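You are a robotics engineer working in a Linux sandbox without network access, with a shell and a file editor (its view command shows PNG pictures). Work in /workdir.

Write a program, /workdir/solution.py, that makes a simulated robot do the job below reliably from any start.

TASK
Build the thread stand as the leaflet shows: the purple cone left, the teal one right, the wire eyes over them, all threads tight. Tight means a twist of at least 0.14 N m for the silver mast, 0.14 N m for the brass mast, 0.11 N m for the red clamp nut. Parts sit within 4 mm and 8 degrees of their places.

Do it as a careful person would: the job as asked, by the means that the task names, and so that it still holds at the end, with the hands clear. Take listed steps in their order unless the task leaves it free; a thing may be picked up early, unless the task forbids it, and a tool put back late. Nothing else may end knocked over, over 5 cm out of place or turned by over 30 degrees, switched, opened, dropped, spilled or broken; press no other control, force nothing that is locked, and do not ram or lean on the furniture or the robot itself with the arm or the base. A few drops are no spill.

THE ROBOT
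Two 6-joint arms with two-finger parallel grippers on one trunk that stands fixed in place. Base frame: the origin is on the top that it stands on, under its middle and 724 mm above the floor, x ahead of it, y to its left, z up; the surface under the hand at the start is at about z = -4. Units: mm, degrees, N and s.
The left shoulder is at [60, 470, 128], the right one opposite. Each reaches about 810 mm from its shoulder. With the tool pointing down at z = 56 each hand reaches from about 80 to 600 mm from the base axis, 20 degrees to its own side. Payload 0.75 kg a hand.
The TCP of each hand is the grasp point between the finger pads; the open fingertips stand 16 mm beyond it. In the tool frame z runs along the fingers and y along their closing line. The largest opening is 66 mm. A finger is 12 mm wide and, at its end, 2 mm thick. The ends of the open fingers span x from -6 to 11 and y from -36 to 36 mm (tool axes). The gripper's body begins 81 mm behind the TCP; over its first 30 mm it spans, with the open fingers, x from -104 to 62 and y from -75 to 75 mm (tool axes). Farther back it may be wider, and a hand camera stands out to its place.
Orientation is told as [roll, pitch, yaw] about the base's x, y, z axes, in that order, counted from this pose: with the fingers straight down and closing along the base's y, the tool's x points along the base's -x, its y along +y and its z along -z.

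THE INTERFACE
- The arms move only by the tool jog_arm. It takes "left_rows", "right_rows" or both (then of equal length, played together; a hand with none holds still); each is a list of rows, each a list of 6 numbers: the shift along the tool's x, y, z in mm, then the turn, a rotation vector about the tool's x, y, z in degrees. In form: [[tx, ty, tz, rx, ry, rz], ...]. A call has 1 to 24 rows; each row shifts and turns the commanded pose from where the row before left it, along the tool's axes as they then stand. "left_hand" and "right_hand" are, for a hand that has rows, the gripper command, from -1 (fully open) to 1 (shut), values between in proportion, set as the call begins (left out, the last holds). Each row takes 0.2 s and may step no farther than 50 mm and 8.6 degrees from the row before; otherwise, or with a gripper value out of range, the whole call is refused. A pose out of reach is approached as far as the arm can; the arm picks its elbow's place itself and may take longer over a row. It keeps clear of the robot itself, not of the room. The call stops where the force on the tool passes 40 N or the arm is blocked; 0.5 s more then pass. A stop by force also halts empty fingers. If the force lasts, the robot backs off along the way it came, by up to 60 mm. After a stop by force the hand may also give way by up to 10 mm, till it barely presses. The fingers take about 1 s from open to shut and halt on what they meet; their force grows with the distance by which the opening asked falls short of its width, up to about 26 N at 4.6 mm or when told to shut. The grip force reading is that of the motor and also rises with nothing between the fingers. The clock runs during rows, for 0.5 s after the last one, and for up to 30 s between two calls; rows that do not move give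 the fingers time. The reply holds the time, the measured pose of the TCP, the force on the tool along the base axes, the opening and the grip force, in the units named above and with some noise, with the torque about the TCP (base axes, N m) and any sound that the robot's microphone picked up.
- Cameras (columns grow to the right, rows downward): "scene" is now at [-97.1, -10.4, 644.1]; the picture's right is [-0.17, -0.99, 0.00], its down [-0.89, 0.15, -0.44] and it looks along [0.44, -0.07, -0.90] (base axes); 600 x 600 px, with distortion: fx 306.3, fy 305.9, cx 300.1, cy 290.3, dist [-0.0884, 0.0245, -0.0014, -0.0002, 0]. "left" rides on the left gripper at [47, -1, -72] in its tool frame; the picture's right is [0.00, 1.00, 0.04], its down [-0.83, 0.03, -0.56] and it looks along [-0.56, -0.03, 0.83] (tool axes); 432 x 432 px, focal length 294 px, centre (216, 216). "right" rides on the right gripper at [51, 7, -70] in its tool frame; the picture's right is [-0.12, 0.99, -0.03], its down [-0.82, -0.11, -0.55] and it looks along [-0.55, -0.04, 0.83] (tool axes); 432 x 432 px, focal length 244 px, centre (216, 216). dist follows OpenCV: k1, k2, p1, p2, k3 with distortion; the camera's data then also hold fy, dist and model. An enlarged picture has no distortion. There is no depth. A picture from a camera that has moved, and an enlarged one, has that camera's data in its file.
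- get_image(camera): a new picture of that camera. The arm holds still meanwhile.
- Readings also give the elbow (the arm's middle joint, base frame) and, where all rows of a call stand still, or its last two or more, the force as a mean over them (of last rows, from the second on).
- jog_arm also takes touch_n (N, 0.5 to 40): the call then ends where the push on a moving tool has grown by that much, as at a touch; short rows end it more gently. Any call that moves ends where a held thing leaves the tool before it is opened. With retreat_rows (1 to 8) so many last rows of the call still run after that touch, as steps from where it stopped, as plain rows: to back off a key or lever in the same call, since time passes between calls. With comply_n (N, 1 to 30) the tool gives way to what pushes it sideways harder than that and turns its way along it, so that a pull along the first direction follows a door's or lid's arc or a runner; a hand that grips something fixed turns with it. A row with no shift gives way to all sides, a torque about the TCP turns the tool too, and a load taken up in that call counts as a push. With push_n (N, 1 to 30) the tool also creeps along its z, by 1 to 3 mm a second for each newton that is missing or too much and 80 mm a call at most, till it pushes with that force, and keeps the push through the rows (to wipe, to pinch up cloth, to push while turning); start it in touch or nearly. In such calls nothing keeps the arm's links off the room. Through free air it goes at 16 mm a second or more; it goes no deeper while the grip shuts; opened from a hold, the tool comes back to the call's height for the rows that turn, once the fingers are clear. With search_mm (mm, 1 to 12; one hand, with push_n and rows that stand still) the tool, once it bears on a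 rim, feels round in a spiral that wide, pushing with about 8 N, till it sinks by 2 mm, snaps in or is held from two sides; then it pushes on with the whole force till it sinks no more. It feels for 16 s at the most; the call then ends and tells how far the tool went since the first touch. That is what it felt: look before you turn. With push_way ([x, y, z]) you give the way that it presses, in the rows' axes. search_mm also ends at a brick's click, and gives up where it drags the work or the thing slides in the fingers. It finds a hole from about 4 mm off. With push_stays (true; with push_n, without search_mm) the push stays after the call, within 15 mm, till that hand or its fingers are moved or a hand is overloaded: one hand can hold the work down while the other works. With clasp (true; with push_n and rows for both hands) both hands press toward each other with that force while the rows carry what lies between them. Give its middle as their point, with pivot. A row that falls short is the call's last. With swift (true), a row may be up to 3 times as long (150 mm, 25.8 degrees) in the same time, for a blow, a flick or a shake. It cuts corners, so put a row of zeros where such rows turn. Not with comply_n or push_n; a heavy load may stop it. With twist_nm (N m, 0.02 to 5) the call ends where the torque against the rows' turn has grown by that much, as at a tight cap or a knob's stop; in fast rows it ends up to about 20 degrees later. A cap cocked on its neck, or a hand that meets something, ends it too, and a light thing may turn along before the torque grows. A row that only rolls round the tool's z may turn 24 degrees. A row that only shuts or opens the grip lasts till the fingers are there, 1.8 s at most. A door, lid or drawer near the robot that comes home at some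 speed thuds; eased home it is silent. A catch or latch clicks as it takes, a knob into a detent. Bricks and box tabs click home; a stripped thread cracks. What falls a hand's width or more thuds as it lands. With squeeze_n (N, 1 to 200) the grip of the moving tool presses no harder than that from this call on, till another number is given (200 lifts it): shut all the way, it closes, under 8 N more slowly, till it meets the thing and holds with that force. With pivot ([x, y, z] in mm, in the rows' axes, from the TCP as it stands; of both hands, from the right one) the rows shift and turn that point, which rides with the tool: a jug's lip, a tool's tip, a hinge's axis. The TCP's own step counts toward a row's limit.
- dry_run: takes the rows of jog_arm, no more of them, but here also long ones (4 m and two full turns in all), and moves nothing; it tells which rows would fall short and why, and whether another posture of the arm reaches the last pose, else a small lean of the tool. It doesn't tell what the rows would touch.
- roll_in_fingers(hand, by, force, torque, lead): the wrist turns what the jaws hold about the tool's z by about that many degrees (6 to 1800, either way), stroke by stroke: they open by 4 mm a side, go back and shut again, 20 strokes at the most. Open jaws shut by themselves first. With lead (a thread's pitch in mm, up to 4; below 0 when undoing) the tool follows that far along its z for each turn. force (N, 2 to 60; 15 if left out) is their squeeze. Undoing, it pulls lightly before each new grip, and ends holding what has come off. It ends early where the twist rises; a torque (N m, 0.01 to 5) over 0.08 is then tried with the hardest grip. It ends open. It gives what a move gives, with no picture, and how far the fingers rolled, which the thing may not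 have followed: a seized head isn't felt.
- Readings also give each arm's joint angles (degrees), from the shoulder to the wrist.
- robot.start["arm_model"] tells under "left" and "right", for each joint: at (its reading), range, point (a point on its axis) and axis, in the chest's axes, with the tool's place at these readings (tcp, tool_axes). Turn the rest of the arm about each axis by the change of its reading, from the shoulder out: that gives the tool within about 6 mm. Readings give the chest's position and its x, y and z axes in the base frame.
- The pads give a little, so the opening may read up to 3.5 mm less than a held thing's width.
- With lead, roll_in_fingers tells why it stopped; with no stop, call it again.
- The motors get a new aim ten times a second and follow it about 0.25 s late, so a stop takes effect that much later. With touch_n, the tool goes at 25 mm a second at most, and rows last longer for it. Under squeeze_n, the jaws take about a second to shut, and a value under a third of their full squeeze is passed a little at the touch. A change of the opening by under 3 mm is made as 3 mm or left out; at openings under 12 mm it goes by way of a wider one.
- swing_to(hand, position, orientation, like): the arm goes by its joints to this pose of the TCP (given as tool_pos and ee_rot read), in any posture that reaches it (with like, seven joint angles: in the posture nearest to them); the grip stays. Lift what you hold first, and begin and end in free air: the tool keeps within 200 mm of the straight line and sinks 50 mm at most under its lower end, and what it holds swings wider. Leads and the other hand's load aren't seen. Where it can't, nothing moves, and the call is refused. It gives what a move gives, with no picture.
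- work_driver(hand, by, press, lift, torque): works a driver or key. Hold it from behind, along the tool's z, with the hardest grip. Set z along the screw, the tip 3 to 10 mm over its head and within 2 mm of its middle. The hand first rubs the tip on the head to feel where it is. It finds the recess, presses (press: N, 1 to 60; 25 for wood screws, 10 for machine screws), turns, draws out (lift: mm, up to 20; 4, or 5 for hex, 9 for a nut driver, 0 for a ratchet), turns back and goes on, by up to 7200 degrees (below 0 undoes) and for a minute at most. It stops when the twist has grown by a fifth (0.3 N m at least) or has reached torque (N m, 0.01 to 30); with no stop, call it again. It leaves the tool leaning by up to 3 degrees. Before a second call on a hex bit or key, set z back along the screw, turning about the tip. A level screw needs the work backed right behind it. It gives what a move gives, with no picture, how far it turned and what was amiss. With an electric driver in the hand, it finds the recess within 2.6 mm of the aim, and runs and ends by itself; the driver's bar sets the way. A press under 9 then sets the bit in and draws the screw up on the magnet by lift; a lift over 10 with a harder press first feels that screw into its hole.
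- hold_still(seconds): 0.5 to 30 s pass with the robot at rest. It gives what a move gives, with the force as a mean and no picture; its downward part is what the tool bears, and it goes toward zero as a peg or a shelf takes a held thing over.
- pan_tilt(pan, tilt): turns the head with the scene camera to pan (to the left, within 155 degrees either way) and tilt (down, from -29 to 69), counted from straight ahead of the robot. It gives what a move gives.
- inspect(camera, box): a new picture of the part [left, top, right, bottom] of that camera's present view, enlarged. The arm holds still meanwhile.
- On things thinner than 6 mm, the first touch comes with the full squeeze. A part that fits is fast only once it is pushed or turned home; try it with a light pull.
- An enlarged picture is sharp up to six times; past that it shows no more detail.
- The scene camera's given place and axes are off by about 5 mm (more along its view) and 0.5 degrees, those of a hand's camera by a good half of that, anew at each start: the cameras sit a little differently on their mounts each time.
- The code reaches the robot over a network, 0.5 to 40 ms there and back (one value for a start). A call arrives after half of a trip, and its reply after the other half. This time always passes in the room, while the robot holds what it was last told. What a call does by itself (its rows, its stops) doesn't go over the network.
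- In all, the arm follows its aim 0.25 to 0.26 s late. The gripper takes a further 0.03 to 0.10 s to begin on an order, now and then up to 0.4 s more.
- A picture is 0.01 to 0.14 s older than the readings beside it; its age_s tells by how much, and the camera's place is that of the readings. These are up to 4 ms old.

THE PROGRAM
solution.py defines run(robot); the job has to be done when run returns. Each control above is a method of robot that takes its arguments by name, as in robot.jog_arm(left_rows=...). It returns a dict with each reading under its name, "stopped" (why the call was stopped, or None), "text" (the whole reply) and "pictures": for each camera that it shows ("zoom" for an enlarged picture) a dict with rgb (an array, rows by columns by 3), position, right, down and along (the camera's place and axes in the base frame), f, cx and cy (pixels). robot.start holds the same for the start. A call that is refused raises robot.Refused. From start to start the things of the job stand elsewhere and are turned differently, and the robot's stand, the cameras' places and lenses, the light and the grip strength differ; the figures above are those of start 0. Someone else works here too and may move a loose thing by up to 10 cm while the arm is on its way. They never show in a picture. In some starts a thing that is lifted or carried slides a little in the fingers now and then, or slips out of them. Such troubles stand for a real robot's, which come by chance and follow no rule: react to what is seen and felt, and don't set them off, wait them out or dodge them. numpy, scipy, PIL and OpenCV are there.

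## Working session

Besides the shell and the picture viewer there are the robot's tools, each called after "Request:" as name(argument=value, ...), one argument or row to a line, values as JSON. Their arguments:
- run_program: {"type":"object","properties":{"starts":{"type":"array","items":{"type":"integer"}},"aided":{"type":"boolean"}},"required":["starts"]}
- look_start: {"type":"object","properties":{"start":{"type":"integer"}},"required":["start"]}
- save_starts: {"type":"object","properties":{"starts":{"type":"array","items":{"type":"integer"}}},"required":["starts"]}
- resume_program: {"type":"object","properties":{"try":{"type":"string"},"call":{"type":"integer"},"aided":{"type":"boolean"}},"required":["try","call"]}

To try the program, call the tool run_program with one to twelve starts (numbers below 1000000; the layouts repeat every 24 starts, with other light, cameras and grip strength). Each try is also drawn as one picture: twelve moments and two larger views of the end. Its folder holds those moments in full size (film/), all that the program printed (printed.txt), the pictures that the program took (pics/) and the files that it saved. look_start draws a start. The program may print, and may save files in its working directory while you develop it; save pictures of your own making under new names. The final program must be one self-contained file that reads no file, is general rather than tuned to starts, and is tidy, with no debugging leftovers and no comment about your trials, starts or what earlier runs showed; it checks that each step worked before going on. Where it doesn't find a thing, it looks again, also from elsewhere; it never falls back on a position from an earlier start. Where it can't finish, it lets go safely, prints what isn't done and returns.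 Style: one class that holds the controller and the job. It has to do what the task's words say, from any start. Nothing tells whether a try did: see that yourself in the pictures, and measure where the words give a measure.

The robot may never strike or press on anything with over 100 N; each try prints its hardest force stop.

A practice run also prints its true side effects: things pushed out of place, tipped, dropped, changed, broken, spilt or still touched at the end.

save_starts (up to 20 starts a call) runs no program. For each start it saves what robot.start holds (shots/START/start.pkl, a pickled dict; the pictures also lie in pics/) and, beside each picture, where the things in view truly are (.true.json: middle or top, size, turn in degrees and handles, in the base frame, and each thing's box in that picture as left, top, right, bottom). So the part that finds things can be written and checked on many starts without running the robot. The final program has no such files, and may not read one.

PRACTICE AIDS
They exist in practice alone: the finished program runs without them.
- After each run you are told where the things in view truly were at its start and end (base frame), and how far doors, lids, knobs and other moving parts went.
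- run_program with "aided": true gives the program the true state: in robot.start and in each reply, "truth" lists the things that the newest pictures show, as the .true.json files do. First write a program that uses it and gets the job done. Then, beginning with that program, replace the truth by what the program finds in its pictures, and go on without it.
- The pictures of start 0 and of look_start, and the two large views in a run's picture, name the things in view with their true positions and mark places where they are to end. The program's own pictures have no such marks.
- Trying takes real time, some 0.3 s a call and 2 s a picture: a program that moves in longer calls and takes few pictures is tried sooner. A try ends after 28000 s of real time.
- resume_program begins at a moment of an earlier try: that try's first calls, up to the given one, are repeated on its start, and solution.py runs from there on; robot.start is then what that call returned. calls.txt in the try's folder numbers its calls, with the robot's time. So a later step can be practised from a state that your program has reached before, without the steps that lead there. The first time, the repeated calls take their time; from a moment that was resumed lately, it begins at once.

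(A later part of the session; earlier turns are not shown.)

```bash
cd /workdir; cat > solution.py <<'EOF'
import numpy as np, time, os, sys
from PIL import Image
def run(robot):
    print(os.getcwd(), sys.version, [a for a in dir(robot) if not a.startswith('_')])
    t=time.time()
    r=robot.swing_to(hand='left',position=[300,480,260],orientation=[0,0,0])
    print(r['text'], time.time()-t)
    r=robot.swing_to(hand='right',position=[250,-700,260],orientation=[0,0,-45])
    print(r['text'], time.time()-t)
    r=robot.get_image(camera='scene')
    print(r.keys(), r['text'], time.time()-t)
    for th in r['truth'] if isinstance(r['truth'],list) else r['truth']['things']:
        print(th)
        if 'iron' in th['name']: continue
        b=th['box']; cx=(b[0]+b[2])/2; cy=(b[1]+b[3])/2; h=max(b[2]-b[0],b[3]-b[1],60)/2+5
        q=robot.inspect(camera='scene',box=[max(0,cx-h),max(0,cy-h),min(600,cx+h),min(600,cy+h)])
        z=q['pictures']['zoom']
        print({a:(b if a!='rgb' else b.shape) for a,b in z.items()}, time.time()-t)
        if th['name']=='leaflet':
            for dx in (0,1):
                for dy in (0,1):
                    q=robot.inspect(camera='scene',box=[cx-h+dx*h*.9,cy-h+dy*h*.9,cx+.1*h+dx*h*.9,cy+.1*h+dy*h*.9])
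    print(q['text'])
    r=robot.jog_arm(left_rows=[[0,0,-10,0,0,0]])
    print(r.keys(), r['text'], time.time()-t)
EOF
```

```text
(no output)
```

Request:
run_program(
  starts=[0],
  aided=true,
)

```text
start 0: the program crashed; ended at 5 s after 3 calls; force stops 0; side effects: none; picture: runs/004_start0/film.png
truly, at the start (base frame, mm): thread guide bar middle [148.0, -37.0, 13.0], turned 90.0 degrees; wooden spindle middle [150.0, 135.0, 67.0], turned 101.0 degrees; cone saucer middle [173.0, 233.0, 14.0], turned 70.0 degrees; purple serger cone middle [346.0, 271.0, 58.0], turned -178.0 degrees; wooden spindle middle [148.0, -208.0, 67.0], turned -121.0 degrees; cone saucer middle [189.0, -335.0, 14.0], turned 56.0 degrees; teal serger cone middle [276.0, -439.0, 15.0], turned 159.0 degrees; silver mast middle [304.0, -214.0, 65.0], turned 180.0 degrees; brass mast middle [333.0, 130.0, 66.0], turned -40.0 degrees; red clamp nut middle [151.0, -153.0, 16.0], turned 109.0 degrees; thread stand foot middle [280.0, -38.0, 24.0], turned -90.0 degrees; thread stand parts board middle [235.0, -37.0, 11.0], turned -90.0 degrees; leaflet middle [479.0, -399.0, 128.0], turned -90.0 degrees; iron heat dial middle [735.0, -36.0, 233.0], turned to 0.0 degrees (shut 0.0, open 270.0); iron middle [735.0, -21.0, 230.0], turned -90.0 degrees
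truly, at the end (base frame, mm): thread guide bar middle [148.0, -37.0, 13.0], turned 90.0 degrees; wooden spindle middle [150.0, 135.0, 67.0], turned 101.0 degrees; cone saucer middle [173.0, 233.0, 14.0], turned 70.0 degrees; purple serger cone middle [346.0, 271.0, 58.0], turned -178.0 degrees; wooden spindle middle [148.0, -208.0, 67.0], turned -121.0 degrees; cone saucer middle [189.0, -335.0, 14.0], turned 56.0 degrees; teal serger cone middle [276.0, -439.0, 15.0], turned 159.0 degrees; silver mast middle [304.0, -214.0, 65.0], turned 180.0 degrees; brass mast middle [333.0, 130.0, 66.0], turned -40.0 degrees; red clamp nut middle [151.0, -153.0, 16.0], turned 109.0 degrees; orange t-shirt middle [252.0, -704.0, 21.0], its own corners (two of the hem, then the upper outer ends) [[270.0, -712.0, -3.0], [236.0, -653.0, -3.0], [215.0, -616.0, 1.0], [318.0, -777.0, -4.0]], the middle of its top edge [252.0, -589.0, -3.0], 24% lying open; leaflet middle [479.0, -399.0, 128.0], turned -90.0 degrees; folded teal t-shirt middle [-4.0, -949.0, 27.0], turned -89.0 degrees; folded grey t-shirt middle [-6.0, -945.0, 6.0], turned -92.0 degrees
truly, parts that move: iron heat dial turns from 0 (shut) to 270 (open) degrees: 0 at the start, 0 to 0 on the way, 0 at the end
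/workdir/runs/004_start0 3.13.15 (main, Aug  5 2026, 12:25:43) [GCC 15.3.0] ['Refused', 'start']
time: 2.2
left_tool_pos: [301.2, 479.2, 256.5]
left_ee_rot: [0.1, 1.0, -0.1]
left_wrist_force: [3.0, -0.2, 2.1]
left_ft_torque: [0.03, 0.06, 0.06]
left_grip_width: 65.9
left_grip_force: 0.2
left_joint angles: [-2.0, -21.3, 0.0, 106.2, -0.2, 96.2, -2.2]
left_elbow: [6.0, 468.0, 428.9]
right_tool_pos: [306.0, -177.4, 262.8]
right_ee_rot: [-1.0, 0.9, 0.2]
right_wrist_force: [-0.8, -0.3, 0.2]
right_ft_torque: [0.04, -0.05, 0.01]
right_grip_width: 65.9
right_grip_force: 0.0
right_joint angles: [49.9, 5.9, 0.0, 76.0, 0.1, 99.5, 49.7]
right_elbow: [117.7, -401.0, 420.0]
chest position: [-0.0, 0.1, 128.0]
chest axes: [[1.0, 0.0001, 0.0], [-0.0001, 1.0, 0.0], [0.0, 0.0, 1.0]]
head pan, tilt: [-9.5, 63.8] 1.6201603412628174
time: 4.9
left_tool_pos: [301.1, 479.1, 256.1]
left_ee_rot: [0.1, 1.0, -0.1]
left_wrist_force: [3.4, -1.3, 3.0]
left_ft_torque: [0.07, 0.05, 0.03]
left_grip_width: 65.9
left_grip_force: 0.0
left_joint angles: [-2.0, -21.4, 0.0, 106.2, -0.1, 96.1, -2.2]
left_elbow: [6.0, 468.0, 428.9]
right_tool_pos: [251.7, -700.8, 254.3]
right_ee_rot: [0.0, 1.3, -44.8]
right_wrist_force: [3.4, -3.4, 2.0]
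right_ft_torque: [0.02, 0.01, -0.06]
right_grip_width: 65.9
right_grip_force: 0.0
right_joint angles: [-50.2, -10.2, 0.0, 96.3, -0.1, 95.3, -5.5]
right_elbow: [63.0, -473.9, 434.3]
chest position: [-0.0, 0.1, 128.0]
chest axes: [[1.0, 0.0, 0.0], [0.0, 1.0, 0.0], [0.0, 0.0, 1.0]]
head pan, tilt: [-9.5, 63.8] 3.5287234783172607
dict_keys(['stopped', 'text', 'taken', 'truth', 'pictures']) taken 4.151530981063843
{'name': 'thread guide bar', 'centre': [148.0, -37.0, 13.0], 'size': [149.0, 78.0, 11.0], 'yaw': 90.0, 'tilt': 0, 'foot_top_z': [7.0, 19.0]}
Traceback (most recent call last):
  File "solution.py", line 15, in run
    b=th['box']; cx=(b[0]+b[2])/2; cy=(b[1]+b[3])/2; h=max(b[2]-b[0],b[3]-b[1],60)/2+5
      ~~^^^^^^^
KeyError: 'box'
```

```bash
cd /workdir; cat > solution.py <<'EOF'
import numpy as np, time, os, sys, cv2
from PIL import Image
def proj(p,X):
    d=np.array(X,float)-p['position']; x=d@p['right']/(d@p['along']); y=d@p['down']/(d@p['along'])
    k=p.get('dist',np.zeros(5)); r=x*x+y*y; s=1+k[0]*r+k[1]*r*r
    return p['cx']+p['f']*x*s, p['cy']+p.get('fy',p['f'])*y*s, d@p['along']
def run(robot):
    t=time.time()
    r=robot.swing_to(hand='left',position=[300,480,260],orientation=[0,0,0])
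    r=robot.swing_to(hand='right',position=[250,-700,260],orientation=[0,0,-45])
    r=robot.get_image(camera='scene')
    p=r['pictures']['scene']
    for th in robot.start['truth']:
        if 'iron' in th['name']: continue
        cx,cy,d=proj(p,th['centre']); h=max(max(th['size'])*p['f']/d/2+5,30)
        q=robot.inspect(camera='scene',box=[max(0,cx-h),max(0,cy-h),min(600,cx+h),min(600,cy+h)])
        z=q['pictures']['zoom']
        print(th['name'],[cx,cy,h],{a:(b if a!='rgb' else b.shape) for a,b in z.items()}, time.time()-t)
        if th['name']=='leaflet':
            for dx in (0,1):
                for dy in (0,1):
                    q=robot.inspect(camera='scene',box=[cx-h+dx*h*.9,cy-h+dy*h*.9,cx+.1*h+dx*h*.9,cy+.1*h+dy*h*.9])
    print(q['text'],q['truth'])
    r=robot.jog_arm(left_rows=[[0,0,-10,0,0,0]])
    print(r.keys(), r['text'], time.time()-t)
EOF
```

```text
(no output)
```

Request:
run_program(
  starts=[0],
  aided=true,
)

```text
start 0: the program ran to its end; ended at 6 s after 21 calls; force stops 0; side effects: none; picture: runs/005_start0/film.png
truly, at the start (base frame, mm): thread guide bar middle [148.0, -37.0, 13.0], turned 90.0 degrees; wooden spindle middle [150.0, 135.0, 67.0], turned 101.0 degrees; cone saucer middle [173.0, 233.0, 14.0], turned 70.0 degrees; purple serger cone middle [346.0, 271.0, 58.0], turned -178.0 degrees; wooden spindle middle [148.0, -208.0, 67.0], turned -121.0 degrees; cone saucer middle [189.0, -335.0, 14.0], turned 56.0 degrees; teal serger cone middle [276.0, -439.0, 15.0], turned 159.0 degrees; silver mast middle [304.0, -214.0, 65.0], turned 180.0 degrees; brass mast middle [333.0, 130.0, 66.0], turned -40.0 degrees; red clamp nut middle [151.0, -153.0, 16.0], turned 109.0 degrees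; thread stand foot middle [280.0, -38.0, 24.0], turned -90.0 degrees; thread stand parts board middle [235.0, -37.0, 11.0], turned -90.0 degrees; leaflet middle [479.0, -399.0, 128.0], turned -90.0 degrees; iron heat dial middle [735.0, -36.0, 233.0], turned to 0.0 degrees (shut 0.0, open 270.0); iron middle [735.0, -21.0, 230.0], turned -90.0 degrees
truly, at the end (base frame, mm): thread guide bar middle [148.0, -37.0, 13.0], turned 90.0 degrees; wooden spindle middle [150.0, 135.0, 67.0], turned 101.0 degrees; cone saucer middle [173.0, 233.0, 14.0], turned 70.0 degrees; purple serger cone middle [346.0, 271.0, 58.0], turned -178.0 degrees; wooden spindle middle [148.0, -208.0, 67.0], turned -121.0 degrees; cone saucer middle [189.0, -335.0, 14.0], turned 56.0 degrees; teal serger cone middle [276.0, -439.0, 15.0], turned 159.0 degrees; silver mast middle [304.0, -214.0, 65.0], turned 180.0 degrees; brass mast middle [333.0, 130.0, 66.0], turned -40.0 degrees; red clamp nut middle [151.0, -153.0, 16.0], turned 109.0 degrees; orange t-shirt middle [252.0, -704.0, 21.0], its own corners (two of the hem, then the upper outer ends) [[270.0, -712.0, -3.0], [236.0, -653.0, -3.0], [215.0, -616.0, 1.0], [318.0, -777.0, -4.0]], the middle of its top edge [252.0, -589.0, -3.0], 24% lying open; leaflet middle [479.0, -399.0, 128.0], turned -90.0 degrees; folded teal t-shirt middle [-4.0, -949.0, 27.0], turned -89.0 degrees; folded grey t-shirt middle [-6.0, -945.0, 6.0], turned -92.0 degrees
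truly, parts that move: iron heat dial turns from 0 (shut) to 270 (open) degrees: 0 at the start, 0 to 0 on the way, 0 at the end
ize': [11.0, 11.0, 119.0], 'yaw': -121.0, 'tilt': 0, 'foot_top_z': [7.0, 126.0]}, {'name': 'cone saucer', 'centre': [189.0, -335.0, 14.0], 'size': [57.0, 55.0, 13.0], 'yaw': 56.0, 'tilt': 0, 'foot_top_z': [7.0, 20.0]}, {'name': 'teal serger cone', 'centre': [276.0, -439.0, 15.0], 'size': [49.0, 46.0, 101.0], 'yaw': 159.0, 'tilt': 95, 'foot_top_z': [-19.0, 50.0]}, {'name': 'silver mast', 'centre': [304.0, -214.0, 65.0], 'size': [24.0, 24.0, 116.0], 'yaw': 180.0, 'tilt': 0, 'foot_top_z': [7.0, 123.0]}, {'name': 'brass mast', 'centre': [333.0, 130.0, 66.0], 'size': [24.0, 24.0, 118.0], 'yaw': -40.0, 'tilt': 0, 'foot_top_z': [7.0, 125.0]}, {'name': 'red clamp nut', 'centre': [151.0, -153.0, 16.0], 'size': [26.0, 26.0, 18.0], 'yaw': 109.0, 'tilt': 0, 'foot_top_z': [7.0, 25.0]}, {'name': 'orange t-shirt', 'centre': [252.0, -704.0, 21.0], 'corners': [[189.0, -782.0, 27.0], [350.0, -795.0, 3.0], [287.0, -594.0, 4.0], [141.0, -668.0, 1.0]], 'top_z': 69.0, 'own_corners': [[270.0, -712.0, -3.0], [236.0, -653.0, -3.0], [215.0, -616.0, 1.0], [318.0, -777.0, -4.0]], 'lies_open': 0.24, 'neck': [252.0, -589.0, -3.0]}, {'name': 'leaflet', 'centre': [479.0, -399.0, 128.0], 'size': [420.0, 193.0, 265.0], 'yaw': -90.0, 'tilt': 0, 'foot_top_z': [-4.0, 261.0]}]
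dict_keys(['stopped', 'text', 'time', 'left_tool_pos', 'left_ee_rot', 'left_wrist_force', 'left_ft_torque', 'left_grip_width', 'left_grip_force', 'left_joint angles', 'left_elbow', 'right_tool_pos', 'right_ee_rot', 'right_wrist_force', 'right_ft_torque', 'right_grip_width', 'right_grip_force', 'right_joint angles', 'right_elbow', "left joints allow a turn about the tool's z of", 'chest position', 'chest axes', 'head pan, tilt', 'truth', 'pictures']) time: 6.2
left_tool_pos: [299.0, 478.9, 262.2]
left_ee_rot: [0.1, 1.5, -0.1]
left_wrist_force: [-1.4, -1.3, -3.7]
left_ft_torque: [0.01, -0.04, 0.04]
left_grip_width: 65.9
left_grip_force: 0.1
left_joint angles: [-2.0, -21.3, 0.0, 105.1, -0.2, 97.8, -2.2]
left_elbow: [6.0, 467.9, 428.9]
right_tool_pos: [252.5, -700.3, 254.5]
right_ee_rot: [0.0, 1.3, -44.7]
right_wrist_force: [2.8, -3.8, 2.8]
right_ft_torque: [0.03, 0.01, 0.03]
right_grip_width: 65.9
right_grip_force: 0.0
right_joint angles: [-50.0, -10.2, 0.0, 96.3, -0.2, 95.2, -5.4]
right_elbow: [63.9, -473.8, 433.9]
left joints allow a turn about the tool's z of: [170.0, -170.0]
chest position: [-0.0, 0.1, 128.0]
chest axes: [[1.0, 0.0, 0.0], [0.0, 1.0, 0.0], [0.0, 0.0, 1.0]]
head pan, tilt: [-9.5, 63.8] 11.695863008499146
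```

```bash
cd /workdir; ls runs/005_start0 runs/005_start0/pics runs/005_start0/film; head -c 1500 runs/005_start0/printed.txt; cat runs/005_start0/calls.txt | head -5; cat > mont.py <<'EOF'
import sys, numpy as np
from PIL import Image, ImageDraw
def mont(files,out,cols=3,size=500):
    ims=[]
    for f in files:
        im=Image.open(f).convert('RGB'); s=size/max(im.size); im=im.resize((int(im.size[0]*s),int(im.size[1]*s)),Image.LANCZOS)
        c=Image.new('RGB',(size,size)); c.paste(im,(0,0)); ImageDraw.Draw(c).text((3,3),'/'.join(f.split('/')[-3::2]),fill=(255,255,0)); ims.append(c)
    rows=(len(ims)+cols-1)//cols
    M=Image.new('RGB',(cols*size,rows*size))
    for i,c in enumerate(ims): M.paste(c,((i%cols)*size,(i//cols)*size))
    M.save(out)
if __name__=='__main__':
    mont(sys.argv[4:],sys.argv[1],int(sys.argv[2]),int(sys.argv[3]))
EOF
cd runs/005_start0/pics; python3 /workdir/mont.py /workdir/pics/m.png 4 400 $(ls *zoom.png | head -12); python3 /workdir/mont.py /workdir/pics/m2.png 2 700 $(ls *zoom.png | tail -4)
```

```text
runs/005_start0:
calls.txt
film
film.png
pics
printed.txt
solution.py

runs/005_start0/film:
00_0s.png
01_0s.png
02_0s.png
03_5s.png
04_5s.png
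05_5s.png
06_5s.png
07_5s.png
08_5s.png
09_6s.png
10_6s.png
11_6s.png

runs/005_start0/pics:
000_left.json
000_left.png
000_right.json
000_right.png
000_scene.json
000_scene.png
003_scene.json
003_scene.png
004_zoom.json
004_zoom.png
005_zoom.json
005_zoom.png
006_zoom.json
006_zoom.png
007_zoom.json
007_zoom.png
008_zoom.json
008_zoom.png
009_zoom.json
009_zoom.png
010_zoom.json
010_zoom.png
011_zoom.json
011_zoom.png
012_zoom.json
012_zoom.png
013_zoom.json
013_zoom.png
014_zoom.json
014_zoom.png
015_zoom.json
015_zoom.png
016_zoom.json
016_zoom.png
017_zoom.json
017_zoom.png
018_zoom.json
018_zoom.png
019_zoom.json
019_zoom.png
020_zoom.json
020_zoom.png
thread guide bar [np.float64(293.6165982373263), np.float64(316.33863627057434), np.float64(38.808337210463975)] {'position': array([-97.2, -10.5, 644.1]), 'right': array([-0.1649, -0.9863,  0.    ]), 'down': array([-0.8851,  0.148 , -0.4412]), 'along': array([ 0.4351, -0.0727, -0.8974]), 'f': 2352.8, 'cx': 350.2, 'cy': 98.4, 'age_s': 0.02, 'rgb': (600, 600, 3)} 4.815652370452881
wooden spindle [np.float64(209.08253556221396), np.float64(318.59208405184984), np.float64(34.640244487434316)] {'position': array([-97.2, -10.5, 644.1]), 'right': array([-0.1649, -0.9863,  0.    ]), 'down': array([-0.8851,  0.148 , -0.4412]), 'along': array([ 0.4351, -0.0727, -0.8974]), 'f': 2571.4, 'cx': 1074.7, 'cy': 56.8, 'age_s': 0.05, 'rgb': (600, 600, 3)} 5.196084976196289
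cone saucer [np.float64(171.16509278533067), np.float64(324.1668329860265), 30] {'position': array([-97.2, -10.5, 644.1]), 'right': array([-0.1649, -0.9863,  0.    ]), 'down': array([-0.8851,  0.148 , -0.4412]), 'along': array([ 0.4351, -0.0727, -0.8974]), 'f': 2895.6, 'cx': 1542.9, 'cy': -30.6, 'age_s': 0.046, 'rgb': (600, 600, 3)} 5.588383913040161
purple serger cone [np.float64(149.65880298312345), np.float64(250.8774090562631), 30] {'position': array([-97.2, -10.5, 644.1]), 'right': array([-0.1649, -0.9863,  0.    ]), 'down': array([-0.8851,  0.148 , -0.4412]), 'along': array([ 0.4351, -0.0727, -0.8974]), 'f': 2858.7, 'cx': 1738.8, 'cy': 678.0, 'age_s': 0.043, 'rgb': (600, 600, 3)} 5.981023550033569
wooden spindle [np.fl1 2.2 s swing_to
2 4.9 s swing_to
3 4.9 s get_image
4 5.0 s inspect
5 5.0 s inspect
```

View /workdir/pics/m.png

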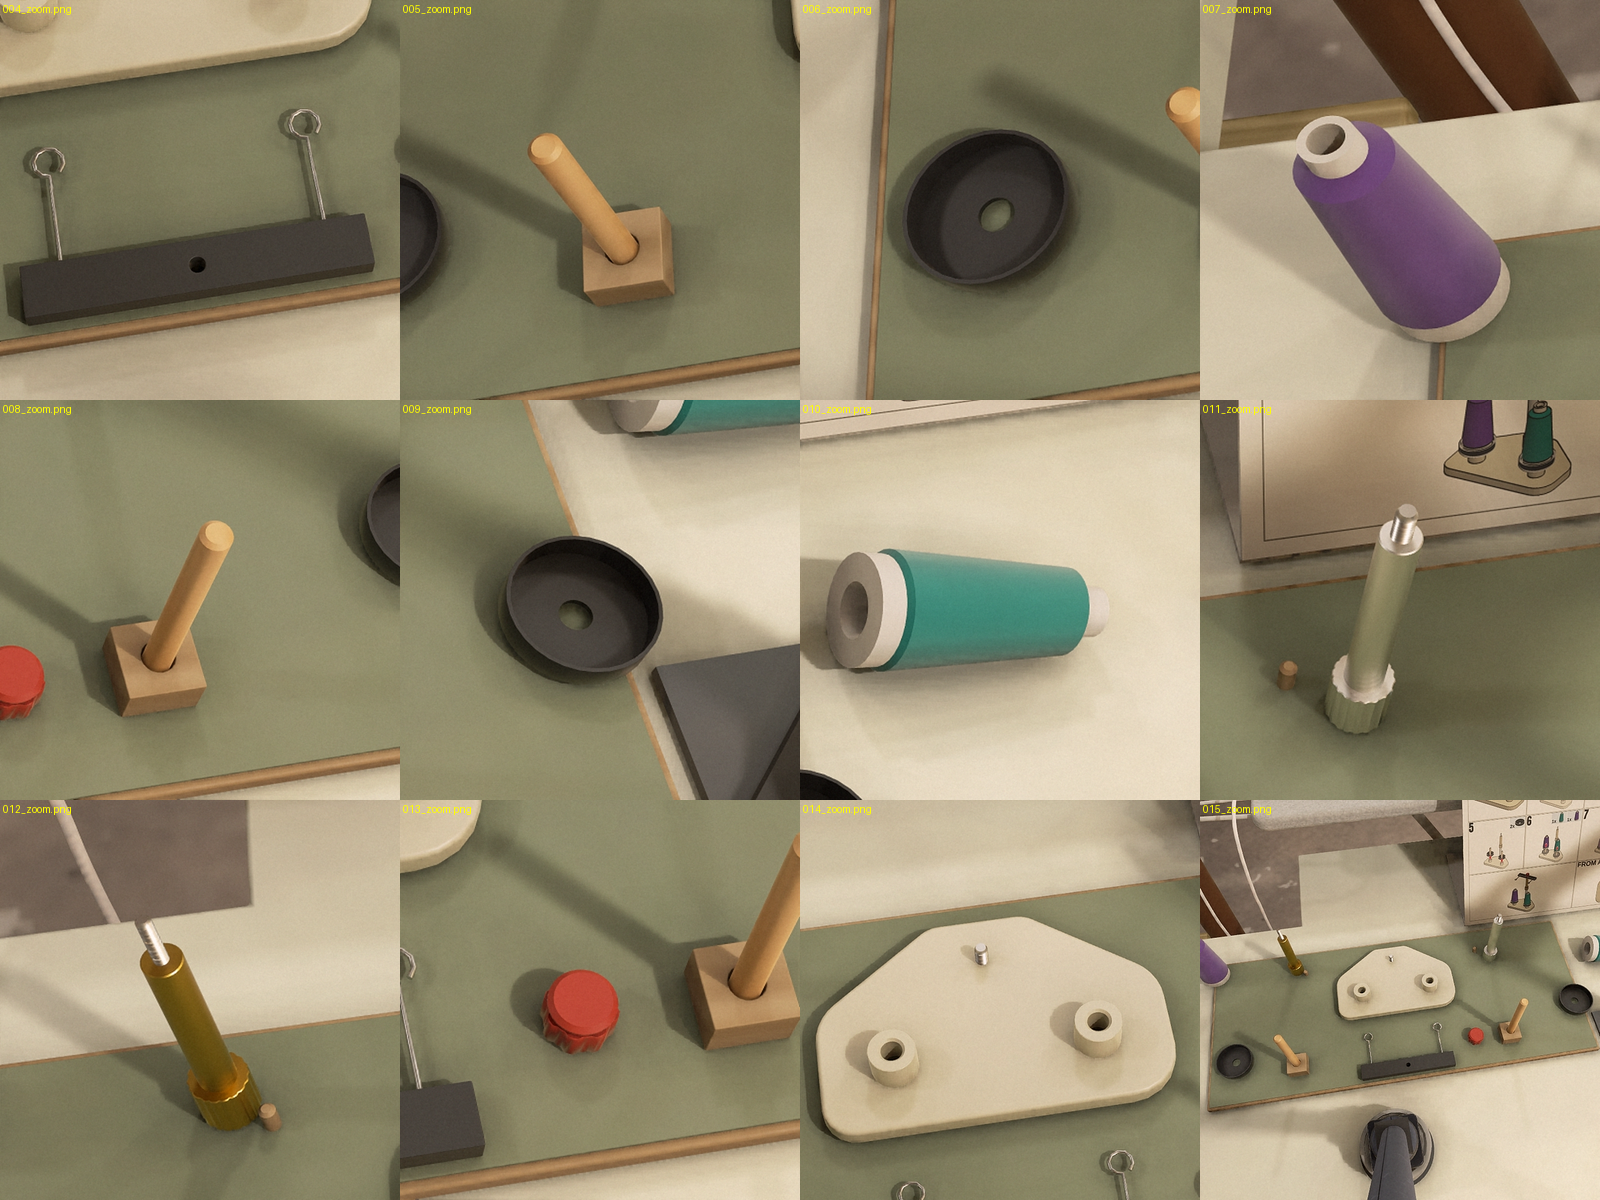

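View /workdir/pics/m2.png

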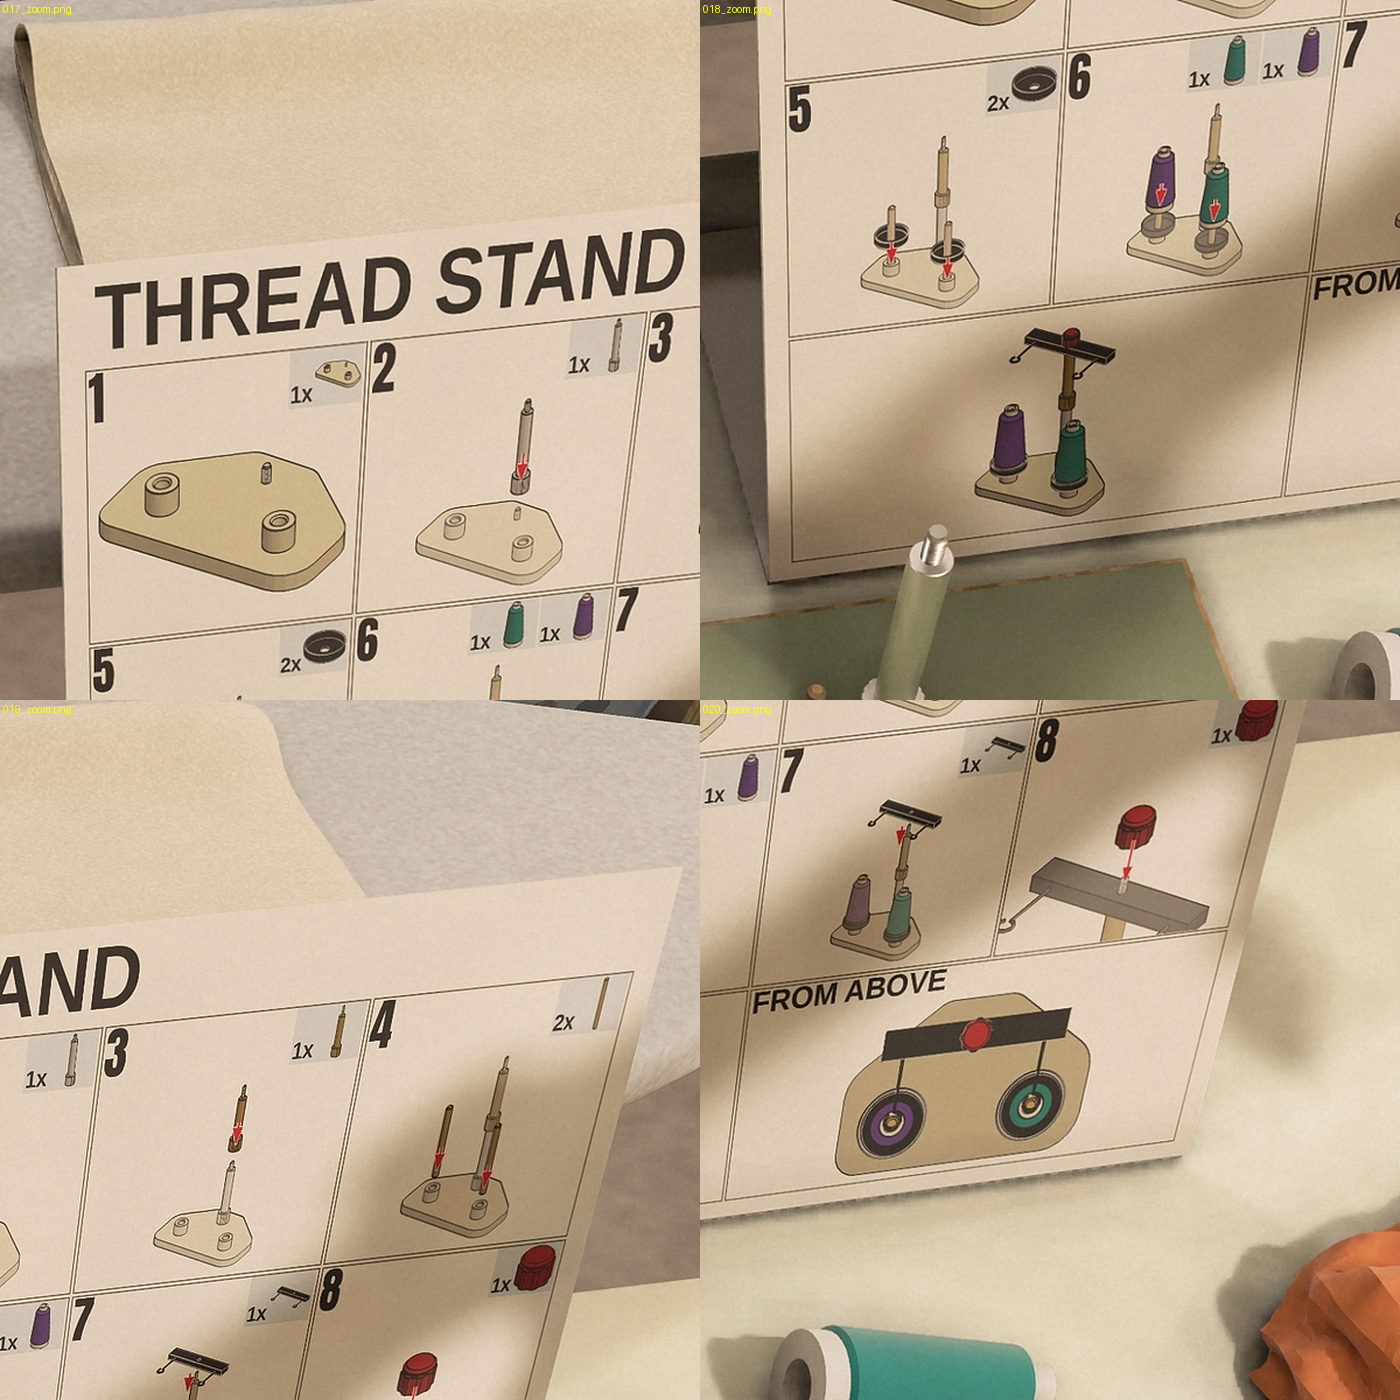

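```bash
cd /workdir; mkdir -p dev; cat > dev/kin.py <<'EOF'
import numpy as np
from scipy.spatial.transform import Rotation as Rot
DOWN=np.diag([-1.,1,-1])
def rv(v): return Rot.from_rotvec(v).as_matrix()
def lg(R): return Rot.from_matrix(R).as_rotvec()
def pose(p,R):
    T=np.eye(4); T[:3,:3]=R; T[:3,3]=p; return T
def rpy(a): return Rot.from_euler('xyz',a,degrees=True).as_matrix()@DOWN
def torpy(R): return Rot.from_matrix(R@DOWN).as_euler('xyz',degrees=True)
class Kin:
    def __init__(s,m,chest=(0,0,128)):
        k=[0,1,3,4,5,6]
        s.at=np.radians(np.array(m['at'])[k]); s.pt=np.array(m['point'])[k]+chest
        a=np.array(m['axis'])[k]; s.ax=a/np.linalg.norm(a,axis=1)[:,None]
        s.T0=pose(np.array(m['tcp'])+chest,Rot.from_matrix(np.array(m['tool_axes']).T).as_matrix())
        s.rng=np.radians(np.array(m['range'])[k])
    def fk(s,q,jac=False):
        T=np.eye(4); A=[];P=[]
        for i in range(6):
            A.append(T[:3,:3]@s.ax[i]); P.append(T[:3,:3]@s.pt[i]+T[:3,3])
            R=rv(s.ax[i]*(q[i]-s.at[i])); T=T@pose(s.pt[i]-R@s.pt[i],R)
        T=T@s.T0
        if not jac: return T
        A=np.array(A);P=np.array(P)
        return T,np.vstack([np.cross(A,T[:3,3]-P).T,A.T]),A,P
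    def ik(s,T,q):
        q=np.array(q,float)
        for _ in range(50):
            C,J,_,_=s.fk(q,True); e=np.r_[T[:3,3]-C[:3,3],lg(T[:3,:3]@C[:3,:3].T)]
            d=np.linalg.solve(J,e); n=np.abs(d).max(); q+=d*min(1,.3/(n+1e-12))
            if n<1e-7: break
        return q
def reading(r,h): return pose(r[h+'_tool_pos'],rpy(r[h+'_ee_rot']))
def joints(r,h): return np.radians(np.array(r[h+'_joint angles'])[[0,1,3,4,5,6]])
def row(A,B):
    D=np.linalg.inv(A)@B; return [float(x) for x in np.r_[D[:3,3],np.degrees(lg(D[:3,:3]))]]
def fineq(K,r,h):
    q=joints(r,h); T=reading(r,h); C,J,_,_=K.fk(q,True)
    e=np.r_[T[:3,3]-C[:3,3],lg(T[:3,:3]@C[:3,:3].T)]
    W=np.r_[[1/.1]*3,[1/np.radians(.05)]*3]
    A=np.vstack([J*W[:,None],np.eye(6)/np.radians(.04)])
    return q+np.linalg.lstsq(A,np.r_[e*W,np.zeros(6)],rcond=None)[0]
EOF
cat > solution.py <<'EOF'
import sys; sys.path.insert(0,'/workdir/dev')
from kin import *
import pickle, time
def run(robot):
    log=[]
    K={h:Kin(robot.start['arm_model'][h]) for h in ('left','right')}
    cmd={}
    for h,p in (('left',[280,100,220]),('right',[200,-250,250])):
        r=robot.swing_to(hand=h,position=p,orientation=[0,0,0]); cmd[h]=pose(p,DOWN)
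    q={h:K[h].ik(cmd[h],joints(r,h)) for h in K}
    def step(d):
        rows={}
        for h in K:
            q[h]=q[h]+np.radians(d); T=K[h].fk(q[h]); rows[h+'_rows']=[row(cmd[h],T)]; cmd[h]=T
        r=robot.jog_arm(**rows); r.pop('pictures')
        log.append(({h:q[h].copy() for h in K},r))
    t=time.time()
    for _ in range(3): step(np.zeros(6))
    for s in (1,-1,1,-1):
        for _ in range(10): step(s*.3*np.array([1,1,-1,1,1,1]))
        step(np.zeros(6))
    for s in (1,-1,1,-1):
        for _ in range(2): step(s*1.5*np.array([1,1,-1,1,1,1]))
        step(np.zeros(6))
    r=robot.hold_still(seconds=5); r.pop('pictures');log.append(({h:q[h].copy() for h in K},r))
    print(time.time()-t,len(log),r['time'])
    pickle.dump((robot.start,log),open('log.pkl','wb'))
EOF
```

```text
(no output)
```

Request:
run_program(
  starts=[0],
)

```text
start 0: the program ran to its end; ended at 53 s after 62 calls; force stops 0; side effects: none; picture: runs/006_start0/film.png
truly, at the start (base frame, mm): thread guide bar middle [148.0, -37.0, 13.0], turned 90.0 degrees; wooden spindle middle [150.0, 135.0, 67.0], turned 101.0 degrees; cone saucer middle [173.0, 233.0, 14.0], turned 70.0 degrees; purple serger cone middle [346.0, 271.0, 58.0], turned -178.0 degrees; wooden spindle middle [148.0, -208.0, 67.0], turned -121.0 degrees; cone saucer middle [189.0, -335.0, 14.0], turned 56.0 degrees; teal serger cone middle [276.0, -439.0, 15.0], turned 159.0 degrees; silver mast middle [304.0, -214.0, 65.0], turned 180.0 degrees; brass mast middle [333.0, 130.0, 66.0], turned -40.0 degrees; red clamp nut middle [151.0, -153.0, 16.0], turned 109.0 degrees; thread stand foot middle [280.0, -38.0, 24.0], turned -90.0 degrees; thread stand parts board middle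 [235.0, -37.0, 11.0], turned -90.0 degrees; leaflet middle [479.0, -399.0, 128.0], turned -90.0 degrees; iron heat dial middle [735.0, -36.0, 233.0], turned to 0.0 degrees (shut 0.0, open 270.0); iron middle [735.0, -21.0, 230.0], turned -90.0 degrees
truly, at the end (base frame, mm): thread guide bar middle [148.0, -37.0, 13.0], turned 90.0 degrees; wooden spindle middle [150.0, 135.0, 67.0], turned 101.0 degrees; cone saucer middle [173.0, 233.0, 14.0], turned 70.0 degrees; purple serger cone middle [346.0, 271.0, 58.0], turned -178.0 degrees; wooden spindle middle [148.0, -208.0, 67.0], turned -121.0 degrees; cone saucer middle [189.0, -335.0, 14.0], turned 56.0 degrees; teal serger cone middle [276.0, -439.0, 15.0], turned 159.0 degrees; silver mast middle [304.0, -214.0, 65.0], turned 180.0 degrees; brass mast middle [333.0, 130.0, 66.0], turned -40.0 degrees; red clamp nut middle [151.0, -153.0, 16.0], turned 109.0 degrees; thread stand foot middle [280.0, -38.0, 24.0], turned -90.0 degrees; thread stand parts board middle [235.0, -37.0, 11.0], turned -90.0 degrees; leaflet middle [479.0, -399.0, 128.0], turned -90.0 degrees
truly, parts that move: iron heat dial turns from 0 (shut) to 270 (open) degrees: 0 at the start, 0 to 0 on the way, 0 at the end
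37.704729318618774 60 52.5
```

```bash
cd /workdir; cat > dev/a1.py <<'EOF'
from kin import *
import pickle,glob
np.set_printoptions(precision=2,suppress=True,linewidth=200)
st,log=pickle.load(open(sorted(glob.glob('/workdir/runs/*/log.pkl'))[-1],'rb'))
K={h:Kin(st['arm_model'][h]) for h in ('left','right')}
for i,(q,r) in enumerate(log):
    if 25<i<46: continue
    h='left'
    print(i,'%.1f'%np.degrees(q[h]-log[0][0][h])[0],*[np.degrees(fineq(K[h],r,h)-q[h]) for h in K],(reading(r,h)-K[h].fk(joints(r,h)))[:3,3],r['left_wrist_force'])
EOF
cd dev; python3 a1.py
```

```text
0 0.0 [-0.24  1.69  0.12 -0.03  0.17 -0.59] [-0.31  1.   -0.07  0.05  0.34 -0.18] [-0.1   0.07 -0.11] [3.4, -4.4, 0.9]
1 0.0 [-0.24  1.69  0.12 -0.03  0.17 -0.59] [-0.31  1.   -0.07  0.05  0.34 -0.18] [-0.1   0.07 -0.11] [2.9, -4.7, 0.7]
2 0.0 [-0.24  1.69  0.12 -0.03  0.17 -0.59] [-0.31  1.   -0.07  0.05  0.34 -0.18] [-0.1   0.07 -0.11] [3.2, -5.2, 0.2]
3 0.3 [-0.35  1.41  0.41 -0.15 -0.16 -0.13] [-0.27  0.7   0.23 -0.23 -0.03 -0.17] [ 0.19 -0.   -0.21] [1.7, -1.5, 0.4]
4 0.6 [-0.48  1.09  0.73  0.07 -0.23 -0.39] [-0.37  0.41  0.54 -0.24 -0.15 -0.06] [ 0.15  0.25 -0.15] [0.4, 0.4, -0.4]
5 0.9 [-0.24  0.83  0.92 -0.24 -0.16 -0.12] [-0.25  0.1   0.82 -0.33 -0.15 -0.15] [ 0.03 -0.08 -0.41] [-1.3, 1.2, -1.7]
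6 1.2 [-0.48  0.51  1.15 -0.03 -0.31 -0.29] [-0.14  0.12  1.11 -0.43 -0.13  0.05] [ 0.1   0.35 -0.36] [-0.5, 2.0, -1.7]
7 1.5 [-0.45  0.34  1.1  -0.15 -0.25 -0.21] [-0.1   0.06  1.1  -0.44 -0.14 -0.17] [ 0.19 -0.12 -0.31] [-2.5, 5.2, -2.6]
8 1.8 [-0.37  0.23  1.25 -0.25 -0.33 -0.42] [-0.09  0.09  0.96 -0.26 -0.05  0.05] [ 0.2   0.29 -0.58] [-3.0, 4.4, -2.3]
9 2.1 [-0.33  0.37  1.13 -0.26 -0.21 -0.3 ] [-0.25  0.07  1.14 -0.34 -0.23  0.03] [-0.12  0.22  0.05] [-2.4, 5.3, -3.1]
10 2.4 [-0.29  0.41  1.01 -0.32 -0.15 -0.18] [-0.25  0.14  1.02 -0.24 -0.19 -0.26] [ 0.27  0.08 -0.11] [-2.0, 5.2, -2.9]
11 2.7 [-0.46  0.63  0.66 -0.04  0.18 -0.19] [-0.5   0.01  1.15 -0.16 -0.22 -0.27] [ 0.02  0.22 -0.57] [-3.0, 5.6, -1.7]
12 3.0 [-0.37  0.54  0.91 -0.22 -0.08 -0.2 ] [-0.43 -0.06  1.1  -0.16 -0.11 -0.18] [ 0.25 -0.11 -0.4 ] [-2.2, 5.6, -2.1]
13 3.0 [-0.36  0.54  0.9  -0.22 -0.09 -0.2 ] [-0.42  0.03  1.1  -0.14 -0.09 -0.17] [ 0.25 -0.21 -0.4 ] [-2.4, 6.1, -2.5]
14 2.7 [-0.07  0.86  0.52  0.15 -0.02  0.07] [-0.11  0.34  0.79  0.16  0.2  -0.07] [0.15 0.29 0.22] [-0.6, 1.7, -0.1]
15 2.4 [0.24 1.16 0.23 0.35 0.22 0.41] [0.17 0.67 0.55 0.11 0.1  0.21] [-0.02  0.43  0.16] [-0.3, 0.7, 0.5]
16 2.1 [ 0.37  1.49 -0.07  0.16  0.36  0.47] [0.46 0.75 0.21 0.08 0.08 0.35] [-0.16  0.04 -0.14] [0.8, -2.7, 1.4]
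17 1.8 [ 0.25  1.75  0.11  0.34 -0.01  0.29] [ 0.19  0.96 -0.06  0.36  0.3   0.12] [0.09 0.24 0.34] [2.4, -6.5, 1.0]
18 1.5 [ 0.14  1.7   0.25  0.47 -0.02  0.09] [ 0.21  1.    0.    0.18  0.35 -0.05] [ 0.    0.26 -0.3 ] [3.5, -6.0, 1.5]
19 1.2 [ 0.32  1.61  0.42  0.16 -0.35  0.17] [ 0.46  0.79 -0.05  0.13  0.11  0.23] [ 0.28  0.17 -0.23] [3.4, -5.6, 2.2]
20 0.9 [ 0.16  1.89  0.15  0.48  0.09 -0.01] [ 0.37  0.86 -0.05 -0.04  0.11  0.22] [-0.17  0.24 -0.15] [1.1, -3.5, -0.4]
21 0.6 [ 0.31  1.63  0.25  0.32 -0.02  0.11] [ 0.25  1.01 -0.21  0.26  0.37  0.06] [ 0.34  0.42 -0.57] [1.9, -5.5, 1.2]
22 0.3 [ 0.42  1.5   0.41  0.17 -0.26  0.21] [ 0.29  1.07 -0.26  0.16  0.38  0.02] [ 0.27  0.09 -0.15] [2.8, -5.5, 2.4]
23 0.0 [ 0.23  1.82  0.13  0.47 -0.03  0.01] [ 0.45  1.01 -0.19  0.02  0.46  0.24] [ 0.12  0.1  -0.33] [2.4, -4.6, 1.0]
24 0.0 [ 0.18  1.82  0.13  0.48 -0.03 -0.11] [ 0.4   0.97 -0.13 -0.02  0.45  0.22] [-0.23 -0.08 -0.33] [2.0, -4.5, 0.8]
25 0.3 [-0.11  1.49  0.47  0.18 -0.36 -0.41] [ 0.1   0.66  0.21 -0.03  0.07 -0.08] [-0.16 -0.38  0.18] [4.1, -5.4, 1.1]
46 0.0 [ 0.23  1.88 -0.19  0.15  0.38  0.06] [ 0.28  0.9   0.03 -0.03  0.25  0.15] [0.24 0.26 0.14] [2.5, -6.4, 0.8]
47 1.5 [-0.31  0.36  1.21 -0.03 -0.2  -0.43] [-0.42 -0.06  1.23 -0.04 -0.22 -0.36] [-0.36  0.05  0.33] [-3.1, 4.9, -2.0]
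48 3.0 [-0.45  0.21  1.31 -0.11 -0.44 -0.49] [-0.67  0.08  1.   -0.13  0.15 -0.69] [-0.05 -0.09 -0.09] [-2.1, 5.0, -2.4]
49 3.0 [-0.45  0.38  1.08 -0.04 -0.25 -0.42] [-0.62  0.08  0.99 -0.14  0.15 -0.67] [ 0.14 -0.11  0.26] [-2.3, 5.5, -2.6]
50 1.5 [ 0.16  1.78 -0.06  0.27  0.26  0.1 ] [ 0.32  1.01 -0.18  0.27  0.45  0.06] [-0.16  0.11 -0.09] [3.5, -5.8, 2.4]
51 0.0 [ 0.22  1.81 -0.24  0.05  0.3   0.5 ] [ 0.27  1.09 -0.18  0.13  0.51  0.31] [ 0.17  0.45 -0.41] [3.7, -6.1, 1.7]
52 0.0 [ 0.23  1.79 -0.16 -0.04  0.26  0.5 ] [0.26 0.72 0.08 0.12 0.1  0.01] [ 0.14  0.29 -0.2 ] [2.7, -6.0, 1.3]
53 1.5 [-0.17  0.36  0.9  -0.34 -0.02 -0.52] [-0.51  0.    1.22 -0.14 -0.14 -0.56] [0.2  0.23 0.3 ] [-2.9, 5.3, -3.1]
54 3.0 [-0.34  0.51  0.74 -0.12 -0.04 -0.38] [-0.4   0.25  0.79 -0.24  0.06 -0.17] [-0.16  0.04 -0.31] [-2.2, 5.7, -3.1]
55 3.0 [-0.34  0.51  0.74 -0.12 -0.04 -0.38] [-0.31  0.28  0.74 -0.23  0.07 -0.13] [-0.16  0.04 -0.31] [-2.6, 4.2, -1.2]
56 1.5 [0.17 1.75 0.04 0.27 0.11 0.1 ] [ 0.21  1.17 -0.35  0.17  0.39  0.25] [-0.33  0.32  0.15] [2.5, -6.2, 1.9]
57 0.0 [0.21 1.78 0.01 0.24 0.18 0.3 ] [ 0.28  0.87 -0.1   0.15  0.27  0.11] [0.4  0.34 0.13] [3.7, -5.3, 1.2]
58 0.0 [ 0.21  1.63  0.29  0.16 -0.07  0.3 ] [ 0.3   0.86 -0.05  0.07  0.19  0.12] [ 0.5  -0.05 -0.21] [2.4, -5.6, 2.0]
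59 0.0 [ 0.21  1.63  0.29  0.16 -0.07  0.3 ] [ 0.3   0.86 -0.05  0.07  0.19  0.12] [ 0.5  -0.05 -0.21] [2.8, -4.9, 1.1]
```

```bash
cd /workdir; cat > solution.py <<'EOF'
import sys; sys.path.insert(0,'/workdir/dev')
from kin import *
import pickle, time
def proj(p,X):
    d=np.array(X,float)-p['position']; x=d@p['right']/(d@p['along']); y=d@p['down']/(d@p['along'])
    k=p.get('dist',np.zeros(5)); r=x*x+y*y; s=1+k[0]*r+k[1]*r*r
    return p['cx']+p['f']*x*s, p['cy']+p.get('fy',p['f'])*y*s, d@p['along']
def run(robot):
    log=[]
    K={h:Kin(robot.start['arm_model'][h]) for h in ('left','right')}
    things=[t for t in robot.start['truth'] if 'iron' not in t['name'] and t['name'] not in('leaflet','thread stand parts board') and 'size' in t]
    def shots(cam,r,zoom=True):
        p=robot.get_image(camera=cam)['pictures'][cam]; n=p['rgb'].shape[0]
        zs=[]
        for i,th in enumerate(things):
            if not zoom: break
            cx,cy,d=proj(p,th['centre']); h=max(max(th['size'])*p['f']/d/2+(5 if cam=='scene' else 20),n/12)
            if d>0 and 20<cx<n-20 and 20<cy<(n-20 if cam=='scene' else 200) and (d<400 or cam=='scene') and h<170:
                cx=np.clip(cx,h,n-h); cy=np.clip(cy,h,n-h)
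                zs.append((i,robot.inspect(camera=cam,box=[cx-h,cy-h,cx+h,cy+h])['pictures']['zoom']))
        log.append((cam,r,p,zs))
    def go(h,p,o):
        try: return robot.swing_to(hand=h,position=p,orientation=o)
        except robot.Refused as e: print(h,p,o,e)
    r=go('left',[300,480,260],[0,0,0]); r=go('right',[250,-600,260],[0,0,0])
    shots('scene',r)
    for p,o in [([300,200,220],[0,0,0]),([280,200,200],[0,0,-90]),([200,180,200],[0,0,-60]),([250,60,200],[0,0,-90]),([250,0,170],[0,0,0]),([330,0,180],[0,0,-150]),([250,-20,300],[0,0,-60]),([250,50,380],[0,0,-60]),([250,100,250],[0,-20,-90]),([220,200,200],[0,-40,-70]),([200,-130,220],[0,0,-70]),([300,-100,260],[0,10,-110]),([220,20,260],[15,0,-30])]:
        r=go('left',p,o)
        if r: shots('left',r)
    r=go('left',[280,100,220],[0,0,0]); 
    r=go('right',[250,-150,260],[0,-60,90]); shots('right',r,False)
    r=go('left',[280,100,220],[0,0,-90]); shots('right',r,False)
    robot.inspect(camera='right',box=[110,60,330,280])
    robot.inspect(camera='scene',box=[130,60,330,260])
    robot.jog_arm(left_rows=[[0]*6],left_hand=0.5);robot.inspect(camera='right',box=[110,60,330,280]); robot.get_image(camera='left')
    robot.jog_arm(left_rows=[[0]*6],left_hand=1);robot.inspect(camera='right',box=[110,60,330,280]); robot.get_image(camera='left')
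    r=go('left',[280,100,220],[0,0,0]); robot.inspect(camera='right',box=[110,60,330,280])
    r=go('left',[300,480,260],[0,0,0])
    for p,o in [([260,-330,200],[0,0,0]),([280,-330,200],[0,0,90]),([180,-300,200],[0,0,60]),([250,-130,200],[0,0,90]),([250,-60,170],[0,0,0]),([330,-60,180],[0,0,150]),([250,-50,300],[0,0,60]),([250,-100,380],[0,0,60]),([250,-200,250],[0,-20,90]),([220,-300,200],[0,-40,70]),([200,60,220],[0,0,70]),([300,50,260],[0,10,110]),([220,-80,260],[-15,0,30])]:
        r=go('right',p,o)
        if r: shots('right',r)
    pickle.dump((robot.start,things,log),open('log.pkl','wb'))
EOF
```

```text
(no output)
```

Request:
run_program(
  starts=[0],
  aided=true,
)

```text
start 0: the program ran to its end; ended at 53 s after 112 calls; force stops 0; side effects: none; picture: runs/007_start0/film.png
truly, at the start (base frame, mm): thread guide bar middle [148.0, -37.0, 13.0], turned 90.0 degrees; wooden spindle middle [150.0, 135.0, 67.0], turned 101.0 degrees; cone saucer middle [173.0, 233.0, 14.0], turned 70.0 degrees; purple serger cone middle [346.0, 271.0, 58.0], turned -178.0 degrees; wooden spindle middle [148.0, -208.0, 67.0], turned -121.0 degrees; cone saucer middle [189.0, -335.0, 14.0], turned 56.0 degrees; teal serger cone middle [276.0, -439.0, 15.0], turned 159.0 degrees; silver mast middle [304.0, -214.0, 65.0], turned 180.0 degrees; brass mast middle [333.0, 130.0, 66.0], turned -40.0 degrees; red clamp nut middle [151.0, -153.0, 16.0], turned 109.0 degrees; thread stand foot middle [280.0, -38.0, 24.0], turned -90.0 degrees; thread stand parts board middle [235.0, -37.0, 11.0], turned -90.0 degrees; leaflet middle [479.0, -399.0, 128.0], turned -90.0 degrees; iron heat dial middle [735.0, -36.0, 233.0], turned to 0.0 degrees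 (shut 0.0, open 270.0); iron middle [735.0, -21.0, 230.0], turned -90.0 degrees
truly, at the end (base frame, mm): thread guide bar middle [148.0, -37.0, 13.0], turned 90.0 degrees; wooden spindle middle [150.0, 135.0, 67.0], turned 101.0 degrees; cone saucer middle [173.0, 233.0, 14.0], turned 70.0 degrees; purple serger cone middle [346.0, 271.0, 58.0], turned -178.0 degrees; wooden spindle middle [148.0, -208.0, 67.0], turned -121.0 degrees; cone saucer middle [189.0, -335.0, 14.0], turned 56.0 degrees; teal serger cone middle [276.0, -439.0, 15.0], turned 159.0 degrees; silver mast middle [304.0, -214.0, 65.0], turned 180.0 degrees; brass mast middle [333.0, 130.0, 66.0], turned -40.0 degrees; red clamp nut middle [151.0, -153.0, 16.0], turned 109.0 degrees; thread stand foot middle [280.0, -38.0, 24.0], turned -90.0 degrees; thread stand parts board middle [235.0, -37.0, 11.0], turned -90.0 degrees; leaflet middle [479.0, -399.0, 128.0], turned -90.0 degrees
truly, parts that move: iron heat dial turns from 0 (shut) to 270 (open) degrees: 0 at the start, 0 to 0 on the way, 0 at the end
left [250, -20, 300] [0, 0, -60] it found no way there; nothing moved
left [250, 50, 380] [0, 0, -60] it found no way there; nothing moved
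left [200, -130, 220] [0, 0, -70] it found no way there; nothing moved
left [300, -100, 260] [0, 10, -110] it found no way there; nothing moved
left [220, 20, 260] [15, 0, -30] it found no way there; nothing moved
right [250, -100, 380] [0, 0, 60] it found no way there; nothing moved
right [200, 60, 220] [0, 0, 70] it found no way there; nothing moved
right [300, 50, 260] [0, 10, 110] it found no way there; nothing moved
```

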